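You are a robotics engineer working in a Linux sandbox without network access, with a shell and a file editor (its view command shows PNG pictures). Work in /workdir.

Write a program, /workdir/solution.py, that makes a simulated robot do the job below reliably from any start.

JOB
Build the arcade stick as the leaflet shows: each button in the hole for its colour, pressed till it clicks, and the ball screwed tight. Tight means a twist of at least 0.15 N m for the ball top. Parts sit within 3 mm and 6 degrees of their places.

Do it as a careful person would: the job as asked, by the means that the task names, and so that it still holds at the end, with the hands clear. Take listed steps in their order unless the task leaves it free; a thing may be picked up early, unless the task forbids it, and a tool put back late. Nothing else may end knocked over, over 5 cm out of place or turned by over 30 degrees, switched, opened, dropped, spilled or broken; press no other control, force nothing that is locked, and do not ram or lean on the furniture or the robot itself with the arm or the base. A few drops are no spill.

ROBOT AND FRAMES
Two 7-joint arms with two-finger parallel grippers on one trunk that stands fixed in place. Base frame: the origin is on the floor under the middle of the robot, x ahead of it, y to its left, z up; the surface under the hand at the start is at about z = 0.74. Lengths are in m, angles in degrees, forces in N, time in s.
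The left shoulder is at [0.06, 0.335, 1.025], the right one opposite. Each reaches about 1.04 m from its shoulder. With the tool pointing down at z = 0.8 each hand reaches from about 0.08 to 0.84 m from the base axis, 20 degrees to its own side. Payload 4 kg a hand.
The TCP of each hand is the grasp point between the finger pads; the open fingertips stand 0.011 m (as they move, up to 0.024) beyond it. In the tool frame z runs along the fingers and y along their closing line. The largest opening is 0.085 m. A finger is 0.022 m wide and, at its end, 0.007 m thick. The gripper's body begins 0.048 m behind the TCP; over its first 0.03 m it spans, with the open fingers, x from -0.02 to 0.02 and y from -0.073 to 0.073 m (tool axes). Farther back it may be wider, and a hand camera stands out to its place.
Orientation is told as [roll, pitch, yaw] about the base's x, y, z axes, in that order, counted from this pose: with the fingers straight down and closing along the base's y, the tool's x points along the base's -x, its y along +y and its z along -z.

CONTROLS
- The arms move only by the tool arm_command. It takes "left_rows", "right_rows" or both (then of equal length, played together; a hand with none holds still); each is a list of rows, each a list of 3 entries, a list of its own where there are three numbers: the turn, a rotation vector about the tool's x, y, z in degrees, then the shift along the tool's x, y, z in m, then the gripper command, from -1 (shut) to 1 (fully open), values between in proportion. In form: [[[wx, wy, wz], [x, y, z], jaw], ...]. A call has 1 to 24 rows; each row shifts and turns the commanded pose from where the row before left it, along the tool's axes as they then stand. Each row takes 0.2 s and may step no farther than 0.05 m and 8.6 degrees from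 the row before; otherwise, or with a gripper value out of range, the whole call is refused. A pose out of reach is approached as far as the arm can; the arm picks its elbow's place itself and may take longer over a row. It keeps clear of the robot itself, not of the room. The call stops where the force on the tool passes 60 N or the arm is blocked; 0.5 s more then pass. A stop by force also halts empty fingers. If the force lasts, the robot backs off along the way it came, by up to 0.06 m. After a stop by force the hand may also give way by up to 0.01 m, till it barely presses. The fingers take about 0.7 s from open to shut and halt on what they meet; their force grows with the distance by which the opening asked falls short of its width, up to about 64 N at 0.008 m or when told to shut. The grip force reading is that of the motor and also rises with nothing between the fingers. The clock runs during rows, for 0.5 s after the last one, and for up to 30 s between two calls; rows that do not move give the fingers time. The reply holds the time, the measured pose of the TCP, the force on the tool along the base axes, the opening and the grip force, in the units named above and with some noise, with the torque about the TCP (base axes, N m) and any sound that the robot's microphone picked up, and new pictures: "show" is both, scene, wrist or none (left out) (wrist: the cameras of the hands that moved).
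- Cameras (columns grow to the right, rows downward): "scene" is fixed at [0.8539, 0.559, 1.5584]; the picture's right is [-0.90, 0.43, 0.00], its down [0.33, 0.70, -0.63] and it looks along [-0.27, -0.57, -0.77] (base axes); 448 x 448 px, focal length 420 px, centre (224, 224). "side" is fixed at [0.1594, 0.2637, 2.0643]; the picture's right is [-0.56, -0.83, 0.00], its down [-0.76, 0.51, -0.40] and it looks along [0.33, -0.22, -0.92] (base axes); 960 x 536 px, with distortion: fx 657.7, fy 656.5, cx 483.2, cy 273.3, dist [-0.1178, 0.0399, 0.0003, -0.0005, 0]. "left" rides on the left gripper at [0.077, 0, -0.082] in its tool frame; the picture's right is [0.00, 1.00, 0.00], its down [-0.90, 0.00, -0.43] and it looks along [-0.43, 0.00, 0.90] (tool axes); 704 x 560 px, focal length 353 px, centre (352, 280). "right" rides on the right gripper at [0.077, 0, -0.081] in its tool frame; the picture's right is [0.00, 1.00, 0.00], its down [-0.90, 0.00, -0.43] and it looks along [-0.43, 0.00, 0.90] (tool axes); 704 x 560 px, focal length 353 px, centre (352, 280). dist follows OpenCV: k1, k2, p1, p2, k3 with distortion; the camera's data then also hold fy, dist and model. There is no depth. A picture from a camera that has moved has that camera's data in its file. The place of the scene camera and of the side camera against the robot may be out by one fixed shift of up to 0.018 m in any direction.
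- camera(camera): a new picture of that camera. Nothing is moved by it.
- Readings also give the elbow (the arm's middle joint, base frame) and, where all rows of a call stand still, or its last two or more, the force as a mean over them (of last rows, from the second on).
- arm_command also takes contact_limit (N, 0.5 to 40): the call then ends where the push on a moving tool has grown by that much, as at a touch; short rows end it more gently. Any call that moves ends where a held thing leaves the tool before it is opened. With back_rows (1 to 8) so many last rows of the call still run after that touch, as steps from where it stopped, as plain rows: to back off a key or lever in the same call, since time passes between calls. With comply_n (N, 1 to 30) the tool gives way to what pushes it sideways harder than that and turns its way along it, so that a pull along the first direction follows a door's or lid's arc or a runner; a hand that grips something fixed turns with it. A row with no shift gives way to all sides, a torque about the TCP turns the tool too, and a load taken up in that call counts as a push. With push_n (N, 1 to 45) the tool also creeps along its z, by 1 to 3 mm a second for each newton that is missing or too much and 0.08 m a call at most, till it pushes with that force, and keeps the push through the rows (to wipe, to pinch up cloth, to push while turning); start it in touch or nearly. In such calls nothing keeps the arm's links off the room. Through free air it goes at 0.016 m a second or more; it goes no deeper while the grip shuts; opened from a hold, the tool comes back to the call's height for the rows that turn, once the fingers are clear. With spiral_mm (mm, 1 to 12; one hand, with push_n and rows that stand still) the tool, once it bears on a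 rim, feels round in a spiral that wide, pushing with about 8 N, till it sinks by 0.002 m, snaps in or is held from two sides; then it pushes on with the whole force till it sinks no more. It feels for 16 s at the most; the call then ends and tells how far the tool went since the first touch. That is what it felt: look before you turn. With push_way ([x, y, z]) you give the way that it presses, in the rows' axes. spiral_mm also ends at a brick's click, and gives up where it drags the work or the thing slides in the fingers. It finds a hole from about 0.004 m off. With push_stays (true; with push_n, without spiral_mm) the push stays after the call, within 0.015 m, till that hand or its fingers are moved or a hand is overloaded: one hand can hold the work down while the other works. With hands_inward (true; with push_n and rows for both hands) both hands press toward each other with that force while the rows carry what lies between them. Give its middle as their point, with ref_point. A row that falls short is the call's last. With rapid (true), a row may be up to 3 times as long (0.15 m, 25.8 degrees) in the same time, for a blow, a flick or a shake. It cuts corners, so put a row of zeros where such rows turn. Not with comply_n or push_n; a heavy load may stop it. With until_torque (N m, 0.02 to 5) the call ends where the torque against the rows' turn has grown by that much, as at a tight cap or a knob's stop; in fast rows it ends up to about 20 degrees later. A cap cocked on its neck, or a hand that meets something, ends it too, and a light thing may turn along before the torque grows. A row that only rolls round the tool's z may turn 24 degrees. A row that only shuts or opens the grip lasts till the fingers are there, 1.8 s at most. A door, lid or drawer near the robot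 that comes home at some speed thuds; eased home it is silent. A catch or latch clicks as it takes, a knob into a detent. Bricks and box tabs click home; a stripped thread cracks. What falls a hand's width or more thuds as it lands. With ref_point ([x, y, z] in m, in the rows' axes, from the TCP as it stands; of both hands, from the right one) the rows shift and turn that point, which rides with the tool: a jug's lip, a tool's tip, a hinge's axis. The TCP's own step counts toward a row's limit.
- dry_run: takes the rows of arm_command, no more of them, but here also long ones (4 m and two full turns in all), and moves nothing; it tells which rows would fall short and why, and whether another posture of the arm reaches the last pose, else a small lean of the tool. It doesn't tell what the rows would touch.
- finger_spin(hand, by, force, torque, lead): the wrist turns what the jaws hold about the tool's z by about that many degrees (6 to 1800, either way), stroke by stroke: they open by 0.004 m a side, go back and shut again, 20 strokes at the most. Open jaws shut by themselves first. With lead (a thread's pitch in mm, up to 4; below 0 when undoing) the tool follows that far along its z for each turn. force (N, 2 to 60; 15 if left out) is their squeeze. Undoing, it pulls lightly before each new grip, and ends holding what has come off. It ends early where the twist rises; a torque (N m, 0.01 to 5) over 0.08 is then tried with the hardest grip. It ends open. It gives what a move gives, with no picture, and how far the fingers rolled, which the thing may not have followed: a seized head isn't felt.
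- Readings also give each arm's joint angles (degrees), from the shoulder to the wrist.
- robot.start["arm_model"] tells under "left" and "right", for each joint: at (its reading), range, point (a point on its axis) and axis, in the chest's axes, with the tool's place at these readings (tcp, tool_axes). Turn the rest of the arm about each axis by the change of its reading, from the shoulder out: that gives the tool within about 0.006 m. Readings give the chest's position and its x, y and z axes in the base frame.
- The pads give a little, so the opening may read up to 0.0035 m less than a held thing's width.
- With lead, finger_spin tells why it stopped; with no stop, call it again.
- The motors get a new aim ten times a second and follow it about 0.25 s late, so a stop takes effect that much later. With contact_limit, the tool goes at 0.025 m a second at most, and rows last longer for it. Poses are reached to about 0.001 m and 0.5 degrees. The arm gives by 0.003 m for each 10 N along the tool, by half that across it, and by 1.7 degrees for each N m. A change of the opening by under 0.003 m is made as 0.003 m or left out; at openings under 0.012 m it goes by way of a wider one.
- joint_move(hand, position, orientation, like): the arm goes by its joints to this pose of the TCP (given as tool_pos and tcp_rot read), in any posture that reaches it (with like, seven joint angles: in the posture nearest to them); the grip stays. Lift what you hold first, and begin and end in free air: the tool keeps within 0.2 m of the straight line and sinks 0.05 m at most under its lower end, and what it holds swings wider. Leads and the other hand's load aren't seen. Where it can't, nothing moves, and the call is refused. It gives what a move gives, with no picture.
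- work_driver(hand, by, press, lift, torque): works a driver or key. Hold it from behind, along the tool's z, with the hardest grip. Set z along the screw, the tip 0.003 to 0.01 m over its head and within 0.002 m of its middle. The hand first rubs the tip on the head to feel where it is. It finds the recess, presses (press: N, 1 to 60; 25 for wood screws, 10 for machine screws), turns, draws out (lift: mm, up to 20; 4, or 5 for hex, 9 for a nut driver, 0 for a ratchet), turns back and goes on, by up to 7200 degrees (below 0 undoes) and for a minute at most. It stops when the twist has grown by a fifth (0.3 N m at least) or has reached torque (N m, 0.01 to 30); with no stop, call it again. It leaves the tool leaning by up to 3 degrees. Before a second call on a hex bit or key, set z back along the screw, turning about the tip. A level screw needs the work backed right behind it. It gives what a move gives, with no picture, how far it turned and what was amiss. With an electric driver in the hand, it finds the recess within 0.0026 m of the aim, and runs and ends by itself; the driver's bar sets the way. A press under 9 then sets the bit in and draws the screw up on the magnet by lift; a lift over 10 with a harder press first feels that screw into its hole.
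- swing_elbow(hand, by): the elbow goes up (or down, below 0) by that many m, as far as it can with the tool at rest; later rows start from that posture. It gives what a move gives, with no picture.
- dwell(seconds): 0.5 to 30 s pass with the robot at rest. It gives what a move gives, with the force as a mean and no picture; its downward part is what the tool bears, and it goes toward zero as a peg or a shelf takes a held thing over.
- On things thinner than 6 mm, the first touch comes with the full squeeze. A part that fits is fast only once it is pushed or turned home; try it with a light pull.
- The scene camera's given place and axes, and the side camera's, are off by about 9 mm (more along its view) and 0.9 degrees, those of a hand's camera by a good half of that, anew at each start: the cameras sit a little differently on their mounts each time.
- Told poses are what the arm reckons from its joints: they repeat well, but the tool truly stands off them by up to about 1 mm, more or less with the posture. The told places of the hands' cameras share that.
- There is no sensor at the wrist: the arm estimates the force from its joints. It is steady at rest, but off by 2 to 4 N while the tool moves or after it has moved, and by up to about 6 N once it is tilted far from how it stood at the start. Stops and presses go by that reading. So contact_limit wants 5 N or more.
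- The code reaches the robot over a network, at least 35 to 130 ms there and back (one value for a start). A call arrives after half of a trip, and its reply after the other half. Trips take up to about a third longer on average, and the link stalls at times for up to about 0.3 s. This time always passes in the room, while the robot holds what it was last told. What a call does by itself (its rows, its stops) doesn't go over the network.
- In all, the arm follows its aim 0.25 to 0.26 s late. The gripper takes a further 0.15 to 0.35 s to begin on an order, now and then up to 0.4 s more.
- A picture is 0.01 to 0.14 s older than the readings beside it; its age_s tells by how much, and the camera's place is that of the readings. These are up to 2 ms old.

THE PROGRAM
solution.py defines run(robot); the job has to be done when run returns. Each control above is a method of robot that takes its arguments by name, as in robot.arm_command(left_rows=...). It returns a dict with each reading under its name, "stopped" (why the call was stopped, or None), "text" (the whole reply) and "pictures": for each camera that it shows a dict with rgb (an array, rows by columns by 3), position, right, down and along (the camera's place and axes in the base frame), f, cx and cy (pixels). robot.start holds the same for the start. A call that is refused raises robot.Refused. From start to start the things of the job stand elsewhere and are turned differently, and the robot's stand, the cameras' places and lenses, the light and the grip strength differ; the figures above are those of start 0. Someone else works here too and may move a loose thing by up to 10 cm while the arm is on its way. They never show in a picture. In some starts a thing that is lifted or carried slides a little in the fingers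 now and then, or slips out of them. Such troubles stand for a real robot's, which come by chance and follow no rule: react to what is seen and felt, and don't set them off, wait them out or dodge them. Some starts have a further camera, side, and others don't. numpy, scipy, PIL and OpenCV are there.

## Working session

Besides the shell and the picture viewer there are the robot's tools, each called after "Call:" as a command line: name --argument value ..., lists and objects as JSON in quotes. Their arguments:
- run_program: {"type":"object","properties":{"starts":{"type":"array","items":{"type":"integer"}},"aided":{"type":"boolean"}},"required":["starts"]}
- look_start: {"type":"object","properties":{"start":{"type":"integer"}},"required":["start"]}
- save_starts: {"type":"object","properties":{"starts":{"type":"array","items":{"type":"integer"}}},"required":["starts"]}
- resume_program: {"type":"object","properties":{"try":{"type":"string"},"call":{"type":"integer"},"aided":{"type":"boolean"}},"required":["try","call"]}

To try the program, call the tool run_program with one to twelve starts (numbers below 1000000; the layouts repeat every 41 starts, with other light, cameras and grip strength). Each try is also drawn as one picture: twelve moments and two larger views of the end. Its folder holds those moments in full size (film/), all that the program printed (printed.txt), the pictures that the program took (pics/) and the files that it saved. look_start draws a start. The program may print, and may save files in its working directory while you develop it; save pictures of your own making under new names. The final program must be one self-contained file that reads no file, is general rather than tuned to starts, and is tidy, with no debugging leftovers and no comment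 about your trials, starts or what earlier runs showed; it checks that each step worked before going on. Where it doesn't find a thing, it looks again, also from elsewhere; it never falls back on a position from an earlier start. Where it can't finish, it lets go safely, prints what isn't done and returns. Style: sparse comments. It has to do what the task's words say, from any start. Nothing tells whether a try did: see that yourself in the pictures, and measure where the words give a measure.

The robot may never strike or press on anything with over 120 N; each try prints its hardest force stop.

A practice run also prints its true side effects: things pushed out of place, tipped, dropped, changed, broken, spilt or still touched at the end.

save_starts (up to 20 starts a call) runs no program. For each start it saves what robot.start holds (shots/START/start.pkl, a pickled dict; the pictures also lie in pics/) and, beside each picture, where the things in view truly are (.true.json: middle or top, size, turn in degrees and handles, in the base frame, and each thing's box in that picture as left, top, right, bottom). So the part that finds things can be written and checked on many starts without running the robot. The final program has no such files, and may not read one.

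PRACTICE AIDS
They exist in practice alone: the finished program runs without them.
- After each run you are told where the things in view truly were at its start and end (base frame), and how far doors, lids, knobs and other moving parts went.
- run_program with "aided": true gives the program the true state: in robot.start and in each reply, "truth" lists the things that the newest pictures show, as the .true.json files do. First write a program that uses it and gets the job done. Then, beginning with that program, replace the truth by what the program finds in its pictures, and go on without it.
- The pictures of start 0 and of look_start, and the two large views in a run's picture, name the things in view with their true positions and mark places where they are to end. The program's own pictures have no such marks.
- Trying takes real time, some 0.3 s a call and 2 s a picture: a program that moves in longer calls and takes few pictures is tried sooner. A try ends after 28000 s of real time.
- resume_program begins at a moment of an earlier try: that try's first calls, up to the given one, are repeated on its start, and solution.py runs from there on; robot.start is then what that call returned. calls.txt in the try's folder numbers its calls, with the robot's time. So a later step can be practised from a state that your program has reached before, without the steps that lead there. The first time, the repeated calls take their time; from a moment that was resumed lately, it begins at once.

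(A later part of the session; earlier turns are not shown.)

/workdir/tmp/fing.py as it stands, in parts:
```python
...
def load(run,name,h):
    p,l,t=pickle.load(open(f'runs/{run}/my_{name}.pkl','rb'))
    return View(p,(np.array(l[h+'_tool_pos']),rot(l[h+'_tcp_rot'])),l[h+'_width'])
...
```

View /workdir/tmp/a.png

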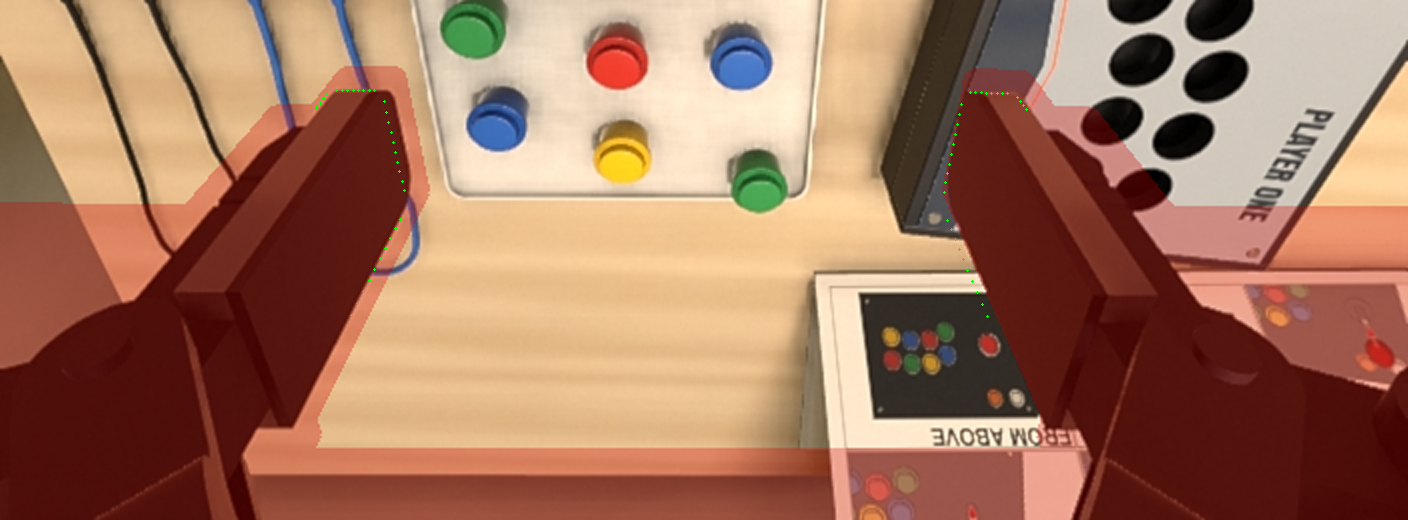

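```bash
cd /workdir; ls; ls runs; wc -l src/* lib0.py solution.py tmp/*.py
```

```text
lib0.py
pics
runs
shots
solution.py
src
start0
tmp
003_start0
004_start0
004_start12
004_start2
004_start8
005_start0
006_start0
007_start21
007_start3
007_start7
  209 src/a_core.py
   65 lib0.py
   93 solution.py
   62 tmp/ba.py
   16 tmp/ba2.py
   27 tmp/fing.py
   36 tmp/mean.py
   11 tmp/mont.py
   20 tmp/reach.py
   21 tmp/sheet.py
   23 tmp/vis.py
  583 total
```

```bash
cd /workdir; cat src/a_core.py; cat lib0.py; cat tmp/fing.py; cat tmp/mont.py
```

```text
"""Builds the arcade stick: buttons as the leaflet shows, then sleeve, dust washer and ball."""
import math

import cv2
import numpy as np
from scipy.ndimage import gaussian_filter1d, map_coordinates
from scipy.optimize import least_squares
from scipy.spatial.transform import Rotation

UP = np.array([0.0, 0.0, 1.0])
TABLE_Z = 0.74
TRAY_Z = TABLE_Z + 0.004
PANEL_Z = TABLE_Z + 0.055

# The panel in its own frame: far row, near row, MENU, START.
HOLES = np.array([(-4, 4), (29, 18), (65, 18), (101, 12), (-8, -35), (25, -21), (61, -21),
                  (97, -27), (-118, 74), (-78, 74)]) / 1000
HOLE_R = np.array([0.015] * 8 + [0.012] * 2)
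SHAFT = np.array([-0.088, -0.012])
SHAFT_HEIGHT = 0.036
CASE_HALF = np.array([0.15, 0.105])
BAND = np.array([(-142.3, -58.25), (-23.07, -77.53), (34.0, -65.83), (142.3, -77.6)]) / 1000
PLATE = np.array([(-142.3, -55.0), (-142.3, 97.4), (142.3, 97.4), (142.3, -74.0)]) / 1000

STEP, DARK_LINE, ORANGE_LINE, ANY_EDGE = range(4)


def unit(v):
    return v / np.linalg.norm(v, axis=-1, keepdims=True)


def ring(n):
    a = np.arange(n) * 2 * math.pi / n
    return np.column_stack([np.cos(a), np.sin(a), np.zeros(n)])


def turn(vector):
    return Rotation.from_rotvec(vector).as_matrix()


def about_z(degrees):
    return turn(UP * math.radians(degrees))


def wrap(degrees):
    return (degrees + 180) % 360 - 180


def tip_reach(width):
    """How far the fingertips stand beyond the TCP at this opening."""
    s = width / 0.1142 - 0.099
    return 0.011 + 0.0571 * (math.sqrt(1 - s * s) - 0.764)


class View:
    """A picture with its camera; mount is the error of the told camera pose (shift, turn)."""

    def __init__(self, picture, tool=None, width=None):
        self.rgb = np.asarray(picture['rgb'], np.float32)
        self.grey = self.rgb.mean(2)
        self.f = picture['f']
        self.centre = np.array([picture['cx'], picture['cy']]) - 0.5
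        u, _, v = np.linalg.svd(np.column_stack([picture[k] for k in ('right', 'down', 'along')]))
        self.told = np.array(picture['position'], float), u @ v
        self.tool, self.width = tool, width
        self.remount(np.zeros(6))

    def remount(self, mount):
        p, R = self.told
        self.p, self.R = p + R @ mount[:3], R @ turn(mount[3:6])
        return self

    def project(self, X):
        q = (X - self.p) @ self.R
        return q[..., :2] / np.maximum(q[..., 2:], 1e-3) * self.f + self.centre

    def ray(self, uv):
        q = (np.asarray(uv, float) - self.centre) / self.f
        return np.concatenate([q, np.ones(q.shape[:-1] + (1,))], -1) @ self.R.T

    def on_level(self, uv, z):
        r = self.ray(uv)
        return self.p + r * (z - self.p[2]) / np.minimum(r[..., 2:], -1e-3)

    def from_tool(self, X):
        return self.tool[0] + np.asarray(X) @ self.tool[1].T

    def sample(self, image, uv):
        at = [uv[..., 1], uv[..., 0]]
        if image.ndim == 2:
            return map_coordinates(image, at, order=1, mode='nearest')
        return np.stack([self.sample(image[..., k], uv) for k in range(3)], -1)

    def inside(self, uv, hidden=None, margin=5):
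        h, w = self.grey.shape
        ok = (uv >= margin).all(-1) & (uv[..., 0] < w - margin) & (uv[..., 1] < h - margin)
        if hidden is not None:
            at = np.clip(uv.round(), 0, [w - 1, h - 1]).astype(int)
            ok &= hidden[at[..., 1], at[..., 0]] == 0
        return ok

    def cover(self, mask, points, grow=0):
        if ((points - self.p) @ self.R[:, 2]).min() > 0.01:
            hull = cv2.convexHull(self.project(points).round().astype(np.int32))
            cv2.fillConvexPoly(mask, hull, 1)
            if grow:
                cv2.polylines(mask, [hull], True, 1, 2 * grow)

    def gripper_mask(self, grow=4):
        mask = np.zeros(self.grey.shape, np.uint8)
        if self.tool is None:
            return mask
        y, z = self.width / 2, tip_reach(self.width)
        boxes = (((-0.011, 0.011), (y, y + 0.0075), (z - 0.038, z)),
                 ((-0.008, 0.008), (y + 0.007, y + 0.0155), (z - 0.04, z - 0.005)),
                 ((-0.014, 0.02), (y, 0.075), (-0.05, z - 0.036)))
        for xs, ys, zs in boxes:
            corners = np.array([(a, b, c) for a in xs for b in ys for c in zs])
            for side in (1, -1):
                self.cover(mask, self.from_tool(corners * (1, side, 1)), grow)
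        mask[int(self.project(self.from_tool([0, 0, -0.035]))[1]):] = 1
        return mask

    def normals(self, X, along, across):
        uv = self.project(X)
        t = self.project(X + 1e-4 * along) - uv
        n = unit(t[..., ::-1] * (1, -1) + 1e-12)
        side = ((self.project(X + 1e-4 * across) - uv) * n).sum(-1, keepdims=True)
        return uv, np.where(side < 0, -n, n)

    def edges(self, uv, n, kind, reach):
        """Searches along the normals; gives each edge's offset in pixels and its contrast."""
        t = np.arange(-reach - 3, reach + 3.01, 0.5)
        rgb = self.sample(self.rgb, uv[:, None] + t[None, :, None] * n[:, None])
        grey = rgb.mean(2)
        slope = gaussian_filter1d(rgb, 1.6, axis=1, order=1) * 5
        answers = (slope.mean(2),
                   gaussian_filter1d(grey, 1.8, axis=1, order=2) * 12,
                   gaussian_filter1d(rgb[..., 2] - rgb[..., 0], 3.0, axis=1, order=2) * 30,
                   np.sqrt((slope ** 2).mean(2)))
        answer = np.choose(kind[:, None], answers) / (grey.mean(1, keepdims=True) + 25)
        peak = (answer[:, 1:-1] >= answer[:, :-2]) & (answer[:, 1:-1] >= answer[:, 2:])
        liking = np.exp(-(t[1:-1] / reach) ** 2) * (abs(t[1:-1]) <= reach)
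        score = np.sqrt(np.maximum(answer[:, 1:-1], 0)) * peak * liking
        i, k = score.argmax(1) + 1, np.arange(len(uv))
        a, b, c = answer[k, i - 1], answer[k, i], answer[k, i + 1]
        offset = t[i] + 0.25 * np.clip((a - c) / np.minimum(a - 2 * b + c, -1e-9), -1, 1)
        return offset, np.where(score.max(1) > 0, b, 0)


def panel_marks():
    """Points on the panel's edges and lines: place, direction, lighter side, kind, hole."""
    rows = []

    def circle(centre, radius, kind, hole, n):
        for u in ring(n):
            rows.append((np.append(centre, 0) + radius * u, np.cross(UP, u), u, kind, hole))

    def line(corners, kind, side):
        for a, b in zip(corners, corners[1:]):
            t = unit(np.append(b - a, 0))
            for s in np.arange(0.004, np.linalg.norm(b - a) - 0.003, 0.003):
                rows.append((np.append(a, 0) + s * t, t, side * np.cross(UP, t), kind, -1))

    for j, centre in enumerate(HOLES):
        circle(centre, HOLE_R[j] - 0.00005, STEP, j, 48)
    circle(SHAFT, 0.0328, DARK_LINE, -1, 72)
    line(PLATE, STEP, -1)
    line(BAND, STEP, 1)
    line(BAND + (0, 0.00503), ORANGE_LINE, 1)
    return [np.array(column) for column in zip(*rows)]


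def finger_marks(width):
    """Points on the outline of the two pads in the tool frame: place, direction, outer side."""
    y, z = width / 2, tip_reach(width)
    rows = [((0.011, y + s, z), (0, 1, 0), (0, 0, 1)) for s in np.linspace(0.001, 0.0065, 8)]
    rows += [((s, y, z), (1, 0, 0), (0, -1, 0)) for s in np.linspace(-0.008, 0.009, 10)]
    rows += [((-0.011, y, z - s), (0, 0, 1), (0, -1, 0)) for s in np.linspace(0.003, 0.02, 10)]
    rows += [((0.011, y + 0.0075, z - s), (0, 0, 1), (0, 1, 0)) for s in np.linspace(0.001, 0.004, 4)]
    marks = np.array(rows, float)
    return np.concatenate([marks, marks * (1, -1, 1)]).transpose(1, 0, 2)


MARKS = panel_marks()


def case_points(case, X):
    """From the panel's frame to the base frame; case is x, y, z and the yaw in radians."""
    X = np.asarray(X, float)
    if X.shape[-1] == 2:
        X = np.concatenate([X, np.zeros(X.shape[:-1] + (1,))], -1)
    return case[:3] + X @ turn(UP * case[3]).T


def match_case(view, case, hidden, filled, reach):
    X, along, across, kind, hole = MARKS
    R = turn(UP * case[3])
    uv, n = view.normals(case_points(case, X), along @ R.T, across @ R.T)
    seen = view.inside(uv, hidden) & ~np.isin(hole, list(filled))
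    if not seen.any():
        return X[seen], uv[seen], n[seen], 0
    offset, contrast = view.edges(uv[seen], n[seen], kind[seen], reach)
    good = contrast > 0.06
    return X[seen][good], (uv[seen] + offset[:, None] * n[seen])[good], n[seen][good], seen.sum()


def misfit(view, X, uv, n):
    return ((view.project(X) - uv) * n).sum(-1)
import math, pickle
import numpy as np, cv2
from scipy.spatial.transform import Rotation as Rot
R0 = np.diag([-1.0, 1.0, -1.0])
def rot(roll=0, pitch=0, yaw=0):
    return Rot.from_euler('xyz', [roll, pitch, yaw], degrees=True).as_matrix() @ R0
class Bot:
    def __init__(s, robot):
        s.r = robot; s.last = robot.start
        s.cmd = {h: s.meas(h) for h in ('left', 'right')}
        s.jaw = {'left': 1.0, 'right': 1.0}
        s.n = 0
    def meas(s, h):
        return np.array(s.last[h + '_tool_pos']), rot(*s.last[h + '_tcp_rot'])
    def rows(s, h, p, R, jaw=None, step=0.045, turn=8.0, nmin=1):
        p0, Rc = s.cmd[h]
        p = np.array(p, float)
        jaw = s.jaw[h] if jaw is None else jaw
        w = Rot.from_matrix(Rc.T @ R).as_rotvec(degrees=True)
        n = max(nmin, math.ceil(np.linalg.norm(p - p0) / step), math.ceil(np.linalg.norm(w) / turn))
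        dR = Rot.from_rotvec(w / n, degrees=True).as_matrix()
        out = []
        for i in range(n):
            out.append([list(map(float, w / n)), list(map(float, Rc.T @ (p - p0) / n)), float(jaw)])
            Rc = Rc @ dR
        s.cmd[h] = (p, R); s.jaw[h] = jaw
        return out
    def go(s, h, p, R=None, jaw=None, step=0.045, turn=8.0, nmin=1, **kw):
        s.cmd[h] = s.meas(h)
        R = s.cmd[h][1] if R is None else R
        rows = s.rows(h, p, R, jaw, step, turn, nmin)
        for i in range(0, len(rows), 24):
            s.last = s.r.arm_command(**{h + '_rows': rows[i:i + 24]}, **kw)
        q, Q = s.meas(h)
        if np.linalg.norm(q - p) > 0.003 and not kw: print('go', h, np.round(p, 4), 'err mm', np.round((q - p) * 1000, 1), 'deg', np.round(Rot.from_matrix(Q @ R.T).as_rotvec(degrees=True), 1), 'F', s.last[h + '_wrist_force'], 'w', s.last[h + '_width'], s.last['stopped'], 't', s.last['clock'])
        return s.last
    def pic(s, cam, name):
        r = s.r.camera(camera=cam)
        p = r['pictures'][cam]
        pickle.dump((p, {k: v for k, v in s.last.items() if k != 'pictures'}, r.get('truth')), open(f'my_{name}.pkl', 'wb'))
        return p
def tip(w):
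    s = -0.099 + w / 2 / 0.0571
    return 0.011 + 0.0571 * (math.sqrt(1 - s * s) - 0.764)
def jaw(w): return float(np.clip(w / 0.085 * 2 - 1, -1, 1))
HOLES = np.array([(0,0),(33,14),(69,14),(105,8),(-4,-39),(29,-25),(65,-25),(101,-31),(-114,70),(-74,70),(-84,-16)])*1e-3+[-0.004,0.004]
def hole(c, j):
    a = math.radians(c[2]); q = HOLES[j]
    return np.array([c[0] + q[0] * math.cos(a) - q[1] * math.sin(a), c[1] + q[0] * math.sin(a) + q[1] * math.cos(a)])
def still(b, h, n=2, jw=None, **kw):
    if jw is not None: b.jaw[h] = jw
    b.last = b.r.arm_command(**{h + '_rows': [[[0,0,0],[0,0,0],b.jaw[h]]] * n}, **kw)
    return b.last
def brief(b, h, tag=''):
    r = b.last
    extra = [l for l in r['text'].split('\n') if not l.startswith(('clock', 'left', 'right', 'chest', 'truth'))]
    print(tag, r[h + '_tool_pos'], r[h + '_tcp_rot'], 'F', r[h + '_wrist_force'], 'Tz', r[h + '_wrist_torque'][2], 'w', r[h + '_width'], 'g', r[h + '_gripper_force'], [e[:170].replace('hand): the force on the tool changed by as much as was asked; the commanded pose now lies on the row\'s line, as far along as the tool got','') for e in extra])
def near(T, name, p):
    c = [t for t in T if t['name'] == name]
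    return min(c, key=lambda t: np.linalg.norm(np.array(t['centre'][:2]) - p[:2])) if c else None

def tr(b, h, name, p):
    t = near(b.r.camera(camera=h)['truth'], name, np.array(p))
    if t: print('   truth', name, t['centre'], 'yaw', t['yaw'], 'tilt', t['tilt'], t['foot_top_z'])
    return t
import pickle,sys
exec(open('src/a_core.py').read())
np.set_printoptions(precision=2,suppress=True,linewidth=170)
def rot(r): return Rotation.from_euler('xyz',r,degrees=True).as_matrix()@np.diag([-1.,1,-1])
def load(run,name,h):
    p,l,t=pickle.load(open(f'runs/{run}/my_{name}.pkl','rb'))
    return View(p,(np.array(l[h+'_tool_pos']),rot(l[h+'_tcp_rot'])),l[h+'_width'])
def lsq(f,x,s=0.5): return least_squares(f,x,loss='cauchy',f_scale=s,x_scale=0.001)
if __name__=='__main__':
  for run,c in (('007_start3',(0.562,-0.035,-8)),('007_start21',(0.564,0.004,85)),('007_start7',(0.569,-0.014,-8))):
    for h in ('left','right'):
        vs=[load(run,f'{h}_{k}',h) for k in range(8)]
        x=np.r_[c[0],c[1],0.795,np.radians(c[2]),np.zeros(6)]
        for reach in (14,10,6,3,2,2):
            ms=[match_case(v.remount(x[4:]),x[:4],v.gripper_mask(),(),reach) for v in vs]
            r=lsq(lambda x:np.concatenate([misfit(v.remount(x[4:]),case_points(x[:4],m[0]),m[1],m[2]) for v,m in zip(vs,ms)]),x,reach/4); x=r.x
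        print(run,h,'case',(x[:3]-[c[0],c[1],0.795])*1000,'%.2f'%(np.degrees(x[3])-c[2]),'d',x[4:7]*1000,np.degrees(x[7:]),'res %.2f'%np.median(abs(r.fun)),end=' ')
        v=load(run,f'{h}_f',h).remount(x[4:]); X,al,ac=finger_marks(v.width); s=np.zeros(4)
        def pts(s): return v.from_tool(X+s[:3]+np.sign(X[:,1:2])*[0,s[3],0]*0)
        for reach in (10,5,3,2):
            uv,n=v.normals(pts(s),al@v.tool[1].T,ac@v.tool[1].T); o,k=v.edges(uv,n,np.zeros(len(uv),int),reach); e=uv+o[:,None]*n
            r=lsq(lambda s:misfit(v,pts(s),e,n),s,reach/4); s=r.x
        print('finger',s[:3]*1000,[np.round(np.median(r.fun[a:b]),1).item() for a,b in ((0,8),(8,18),(18,28),(28,32),(32,40),(40,50),(50,60),(60,64))])
  im=v.rgb.copy(); m=v.gripper_mask(); im[m>0]=im[m>0]*0.7+[60,0,0]
  im=cv2.resize(im[300:],None,fx=2,fy=2,interpolation=cv2.INTER_CUBIC)
  for p in v.project(pts(s)): cv2.circle(im,(int(p[0]*2+1),int((p[1]-300)*2+1)),1,(0,255,0),-1)
  cv2.imwrite('tmp/a.png',np.clip(im,0,255).astype(np.uint8)[:,:,::-1])
import sys, pickle, cv2, numpy as np
run=sys.argv[1]; nc=int(sys.argv[2]); box=list(map(int,sys.argv[3].split(','))); s=float(sys.argv[4]); ims=[]
for n in sys.argv[5:]:
    if n[0].isdigit():
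        import glob
        im=cv2.imread(glob.glob(f'runs/{run}/pics/{int(n):03d}_*.png')[0])
    else: im=pickle.load(open(f'runs/{run}/my_{n}.pkl','rb'))[0]['rgb'][:,:,::-1]
    im=cv2.rotate(im[box[1]:box[3],box[0]:box[2]],cv2.ROTATE_180); im=(255*(im/255.)**0.8).astype(np.uint8)
    im=cv2.resize(im,None,fx=s,fy=s,interpolation=cv2.INTER_CUBIC); cv2.putText(im,n,(5,20),0,0.6,(0,255,255),2); ims.append(im)
while len(ims)%nc: ims.append(np.zeros_like(ims[0]))
cv2.imwrite('tmp/a.png',np.vstack([np.hstack(ims[i:i+nc]) for i in range(0,len(ims),nc)]))
```

View /workdir/start0/pics/000_side.png

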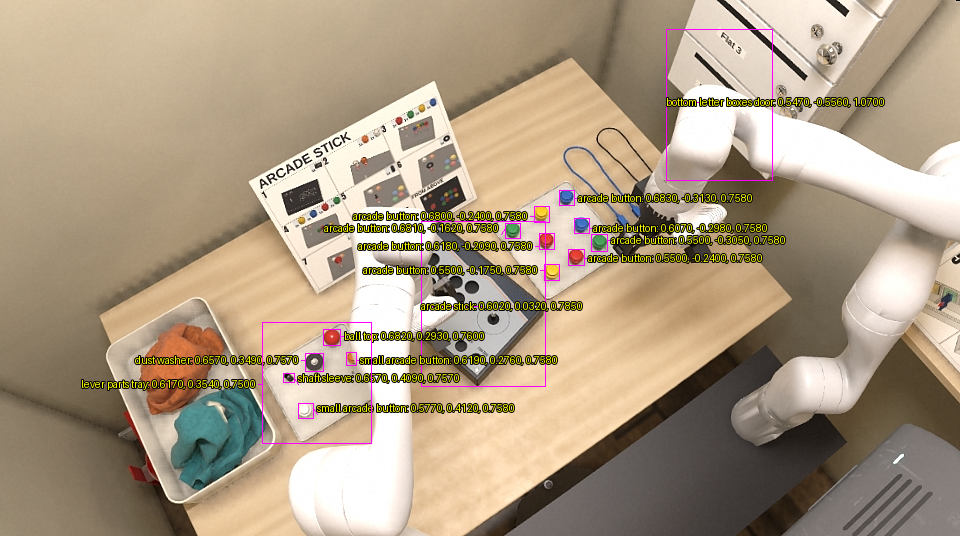

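View /workdir/start0/pics/000_left.png

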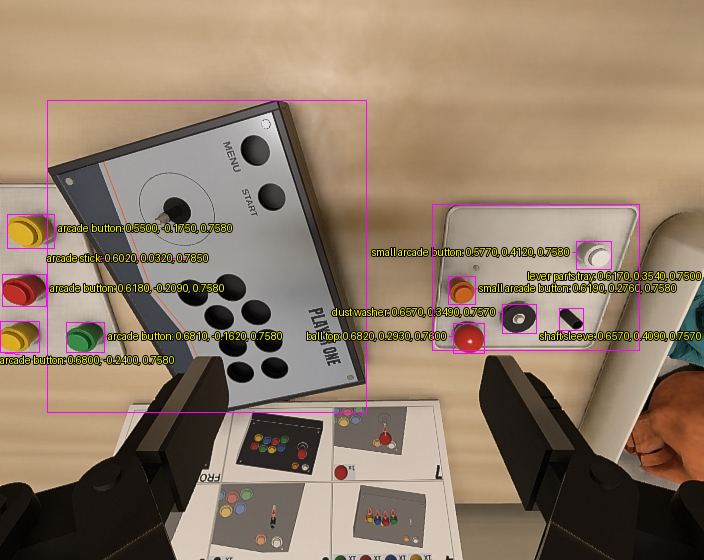

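```bash
cd /workdir; ls runs/005_start0 runs/006_start0 runs/003_start0 runs/007_start3| head -150 | tr '\n' ' '; cat tmp/reach.py; ls shots/0 shots/0/pics; python -c "
import json,glob
d=json.load(open(glob.glob('shots/0/pics/*scene.true.json')[0])); print(str(d)[:2500])"
```

```text
runs/003_start0: calls.txt film film.png my_a.pkl my_b.pkl my_c.pkl my_d.pkl my_e.pkl my_f.pkl my_g.pkl my_h.pkl my_i.pkl pics printed.txt solution.py  runs/005_start0: calls.txt film film.png my_held0.pkl my_held1.pkl my_held2.pkl my_held3.pkl my_in0.pkl my_in1.pkl my_in2.pkl my_in3.pkl my_open.pkl my_over0.pkl my_over1.pkl my_over2.pkl my_over3.pkl my_pre0.pkl my_pre1.pkl my_pre2.pkl my_pre3.pkl my_rel0.pkl my_rel1.pkl my_rel2.pkl my_rel3.pkl my_shut.pkl pics printed.txt solution.py  runs/006_start0: calls.txt film film.png my_done0.pkl my_done1.pkl my_done2.pkl my_held_ball.pkl my_held_dust.pkl my_held_shaf.pkl my_in_ball.pkl my_in_dust.pkl my_in_shaf.pkl my_over_ball.pkl my_over_dust.pkl my_over_shaf.pkl my_pre_ball.pkl my_pre_dust.pkl my_pre_shaf.pkl my_rel_ball.pkl my_rel_dust.pkl my_rel_shaf.pkl my_shaft0.pkl my_shaft1.pkl pics printed.txt solution.py  runs/007_start3: calls.txt film film.png my_left_0.pkl my_left_1.pkl my_left_2.pkl my_left_3.pkl my_left_4.pkl my_left_5.pkl my_left_6.pkl my_left_7.pkl my_left_f.pkl my_right_0.pkl my_right_1.pkl my_right_2.pkl my_right_3.pkl my_right_4.pkl my_right_5.pkl my_right_6.pkl my_right_7.pkl my_right_f.pkl pics printed.txt solution.py import json, numpy as np, sys
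sys.path.insert(0,'.')
from lib0 import *
def things(s):
    th={}
    for c in ('scene','left','right','side'):
        for t in json.load(open(f'shots/{s}/pics/000_{c}.true.json'))['things']: th[(t['name'],tuple(t['centre']))]=t
    n={}
    for (k,_),t in th.items(): n.setdefault(k,[]).append(t)
    return n
def dist(h,p,ztip,t):
    S=np.array([0.06,0.335*(1 if h=='left' else -1),1.025]); d=np.linalg.norm(p-S[:2]); L=0.3095+0.0235
    return np.hypot(d-L*np.sin(np.radians(t)),ztip+L*np.cos(np.radians(t))-S[2])
def need(h,p,z,lim=0.722):
    for t in range(0,50):
        if dist(h,np.array(p[:2]),z,t)<lim: return t
if __name__=='__main__':
  for s in range(40):
    n=things(s); st=n['arcade stick'][0]; c=(*st['centre'][:2],st['yaw'])
    print(s,c,'R holes',[need('right',hole(c,j),0.835) for j in range(8)],'R tray',max(need('right',t['centre'],0.835) for t in n['arcade button']),'L small',[need('left',hole(c,j),0.835) for j in (8,9)],'L shaft %.3f'%dist('left',hole(c,10),0.845,0),'R shaft %.3f'%dist('right',hole(c,10),0.845,0),'L tray',max(need('left',t['centre'],0.845) for k in ('ball top','shaft sleeve','dust washer','small arcade button') for t in n[k]))
shots/0:
pics
start.pkl

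shots/0/pics:
000_left.json
000_left.png
000_left.true.json
000_right.json
000_right.png
000_right.true.json
000_scene.json
000_scene.png
000_scene.true.json
000_side.json
000_side.png
000_side.true.json
{'time_s': 0.0, 'things': [{'name': 'arcade stick', 'centre': [0.602, 0.032, 0.785], 'size': [0.3, 0.21, 0.091], 'yaw': 15.0, 'tilt': 0, 'foot_top_z': [0.74, 0.831], 'box': [149, 183, 308, 319]}, {'name': 'shaft sleeve', 'centre': [0.657, 0.409, 0.757], 'size': [0.013, 0.013, 0.027], 'yaw': 90.0, 'tilt': 0, 'foot_top_z': [0.744, 0.771], 'box': [290, 405, 299, 417]}, {'name': 'dust washer', 'centre': [0.657, 0.349, 0.757], 'size': [0.038, 0.036, 0.002], 'yaw': 90.0, 'tilt': 0, 'foot_top_z': [0.756, 0.758], 'box': [267, 370, 288, 391]}, {'name': 'arcade button', 'centre': [0.607, -0.298, 0.758], 'size': [0.033, 0.033, 0.027], 'yaw': -103.0, 'tilt': 0, 'foot_top_z': [0.744, 0.771], 'box': [169, 157, 181, 170]}, {'name': 'arcade button', 'centre': [0.55, -0.175, 0.758], 'size': [0.033, 0.033, 0.027], 'yaw': 90.0, 'tilt': 0, 'foot_top_z': [0.744, 0.771], 'box': [206, 178, 219, 191]}, {'name': 'arcade button', 'centre': [0.681, -0.162, 0.758], 'size': [0.033, 0.033, 0.027], 'yaw': -158.0, 'tilt': 0, 'foot_top_z': [0.744, 0.771], 'box': [161, 197, 174, 211]}, {'name': 'arcade button', 'centre': [0.55, -0.24, 0.758], 'size': [0.033, 0.033, 0.027], 'yaw': 90.0, 'tilt': 0, 'foot_top_z': [0.744, 0.771], 'box': [196, 163, 208, 176]}, {'name': 'arcade button', 'centre': [0.55, -0.305, 0.758], 'size': [0.033, 0.033, 0.027], 'yaw': 90.0, 'tilt': 0, 'foot_top_z': [0.744, 0.771], 'box': [187, 149, 199, 162]}, {'name': 'arcade button', 'centre': [0.618, -0.209, 0.758], 'size': [0.033, 0.033, 0.027], 'yaw': -133.0, 'tilt': 0, 'foot_top_z': [0.744, 0.771], 'box': [178, 178, 190, 191]}, {'name':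 'arcade button', 'centre': [0.683, -0.313, 0.758], 'size': [0.033, 0.033, 0.027], 'yaw': -15.0, 'tilt': 0, 'foot_top_z': [0.744, 0.771], 'box': [142, 162, 154, 175]}, {'name': 'arcade button', 'centre': [0.68, -0.24, 0.758], 'size': [0.033, 0.033, 0.027], 'yaw': 90.0, 'tilt': 0, 'foot_top_z': [0.744, 0.771], 'box': [152, 178, 164, 192]}, {'name': 'small arcade button', 'centre': [0.577, 0.412, 0.758], 'size': [0.027, 0.027, 0.027], 'yaw': 90.0, 'tilt': 0, 'foot_top_z': [0.744, 0.771], 'box': [325, 383, 341, 400]}, {'name': 'small arcade button', 'centre': [0.619, 0.276, 0.758], 'size': [0.027, 0.027, 0.027], 'yaw': 9.0, 'tilt': 0, 'foot_top_z': [0.744, 0.771], 'box': [269, 331, 282, 347]}, {'name': 'ball top', 'centre': [0.682, 0.293, 0.76], 'size': [0.035, 0.035, 0.033], 'yaw': 7.0, 'tilt': 0, 'foot_top_z': [0.744, 0.777], 'box': [243, 350, 261, 369]}, {'name': 'lever parts tray', 'ce
```

```bash
cd /workdir; python tmp/mont.py 005_start0 3 152,200,552,560 1.3 pre0 held0 over0 in0 over1 over2; cp tmp/a.png tmp/b.png; python tmp/mont.py 006_start0 3 152,200,552,560 1.3 held_shaf over_shaf held_dust over_dust held_ball over_ball
```

```text
(no output)
```

View /workdir/tmp/b.png

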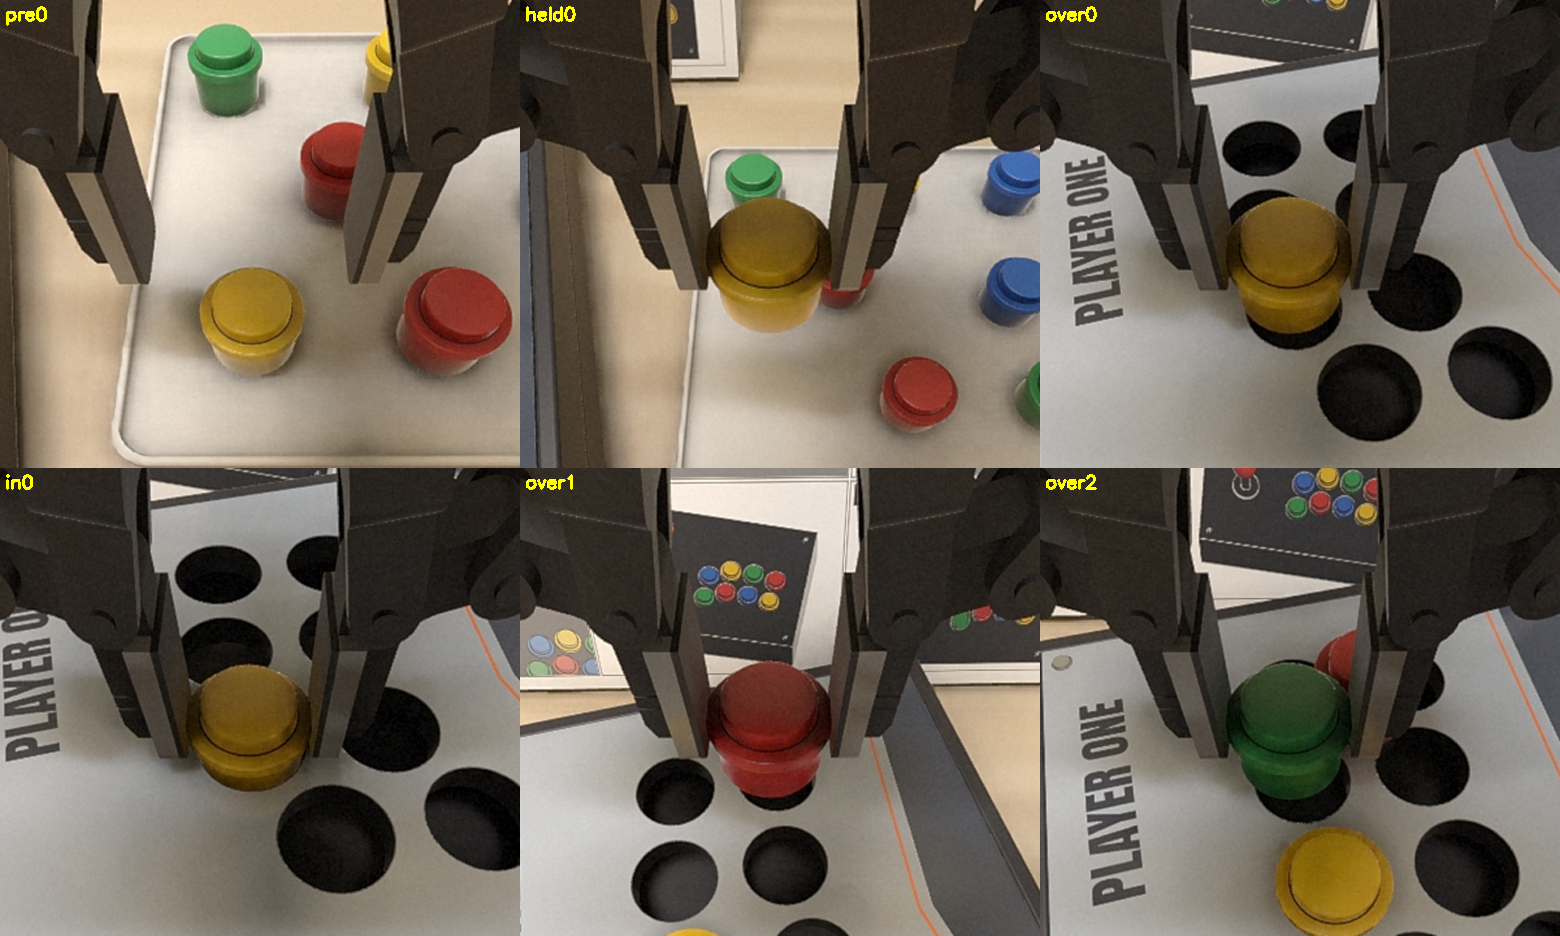

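View /workdir/tmp/a.png

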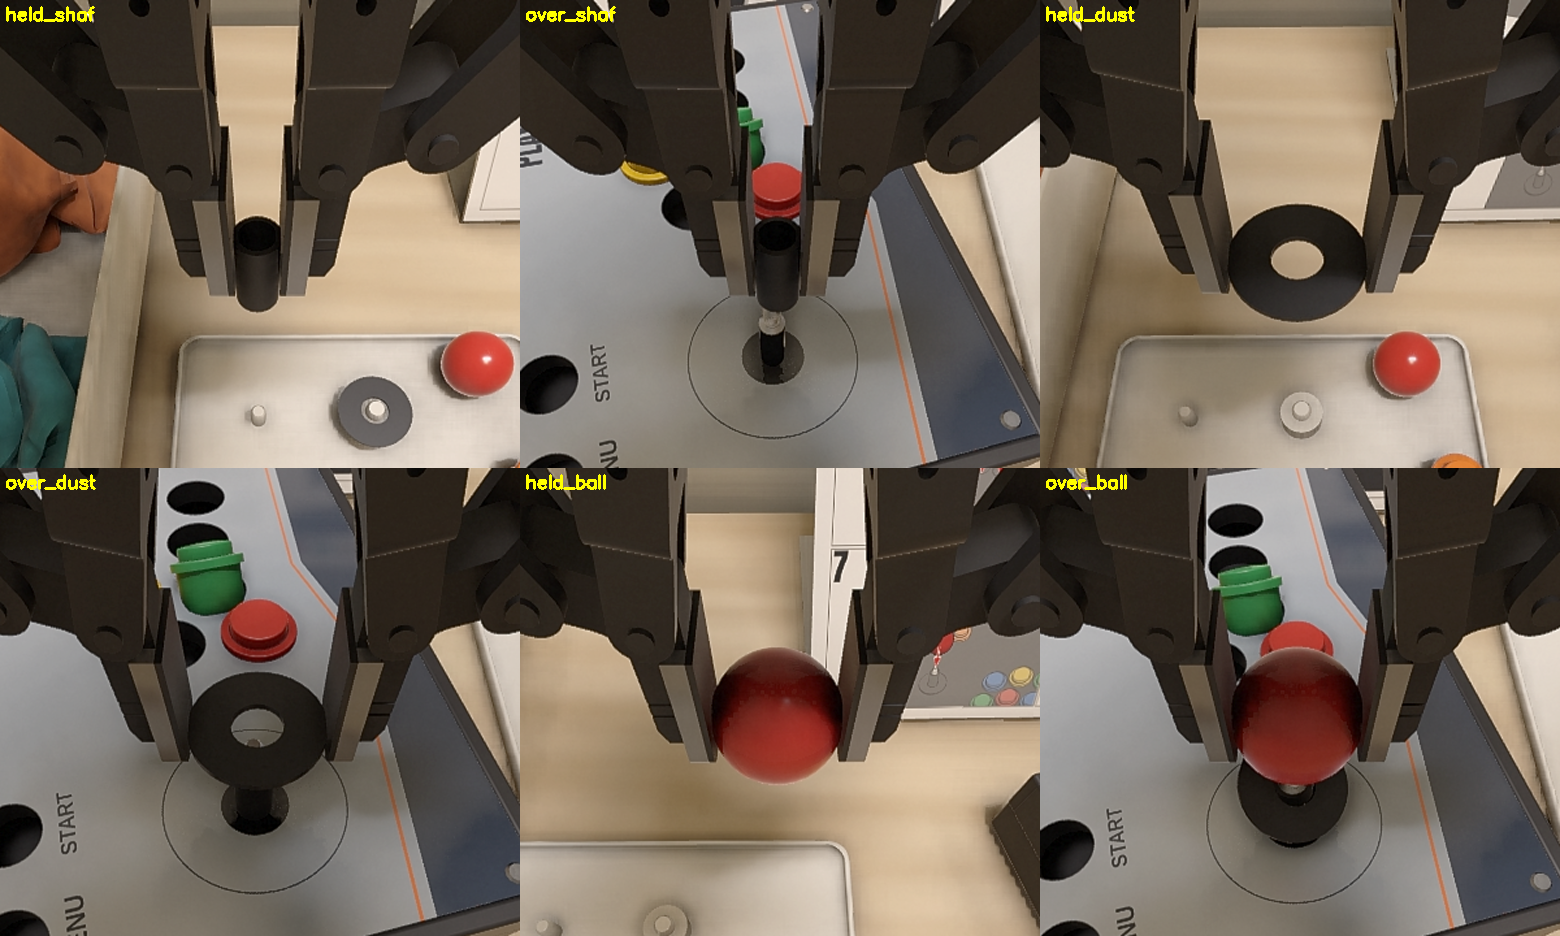

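```bash
cd /workdir; cat > tmp/f2.py <<'E'
exec(open('tmp/fing.py').read().split("if __name__")[0])
ims=[]
for run,h in (('007_start3','left'),('007_start21','right'),('007_start7','left')):
    vs=[load(run,f'{h}_{k}',h) for k in range(8)]
    print([v.width for v in vs], vs[0].f)
    st=np.stack([v.rgb for v in vs]); g=st.mean(3); idx=np.argsort(g,0)
    m=np.take_along_axis(st,idx[4:,...,None],0).mean(0)
    a=np.hstack([m[335:475,140:260],m[335:475,444:564]])
    ims.append(cv2.resize((255*(a/255)**0.6).astype(np.uint8),None,fx=4,fy=4,interpolation=cv2.INTER_CUBIC)[:440])
cv2.imwrite('tmp/a.png',np.vstack(ims)[:,:,::-1])
E
python tmp/f2.py
```

```text
[0.0852, 0.0852, 0.0852, 0.0852, 0.0852, 0.0852, 0.0852, 0.0852] 353.0
[0.085, 0.085, 0.085, 0.085, 0.085, 0.085, 0.085, 0.085] 353.0
[0.0852, 0.0852, 0.0852, 0.0852, 0.0852, 0.0852, 0.0852, 0.0852] 353.0
```

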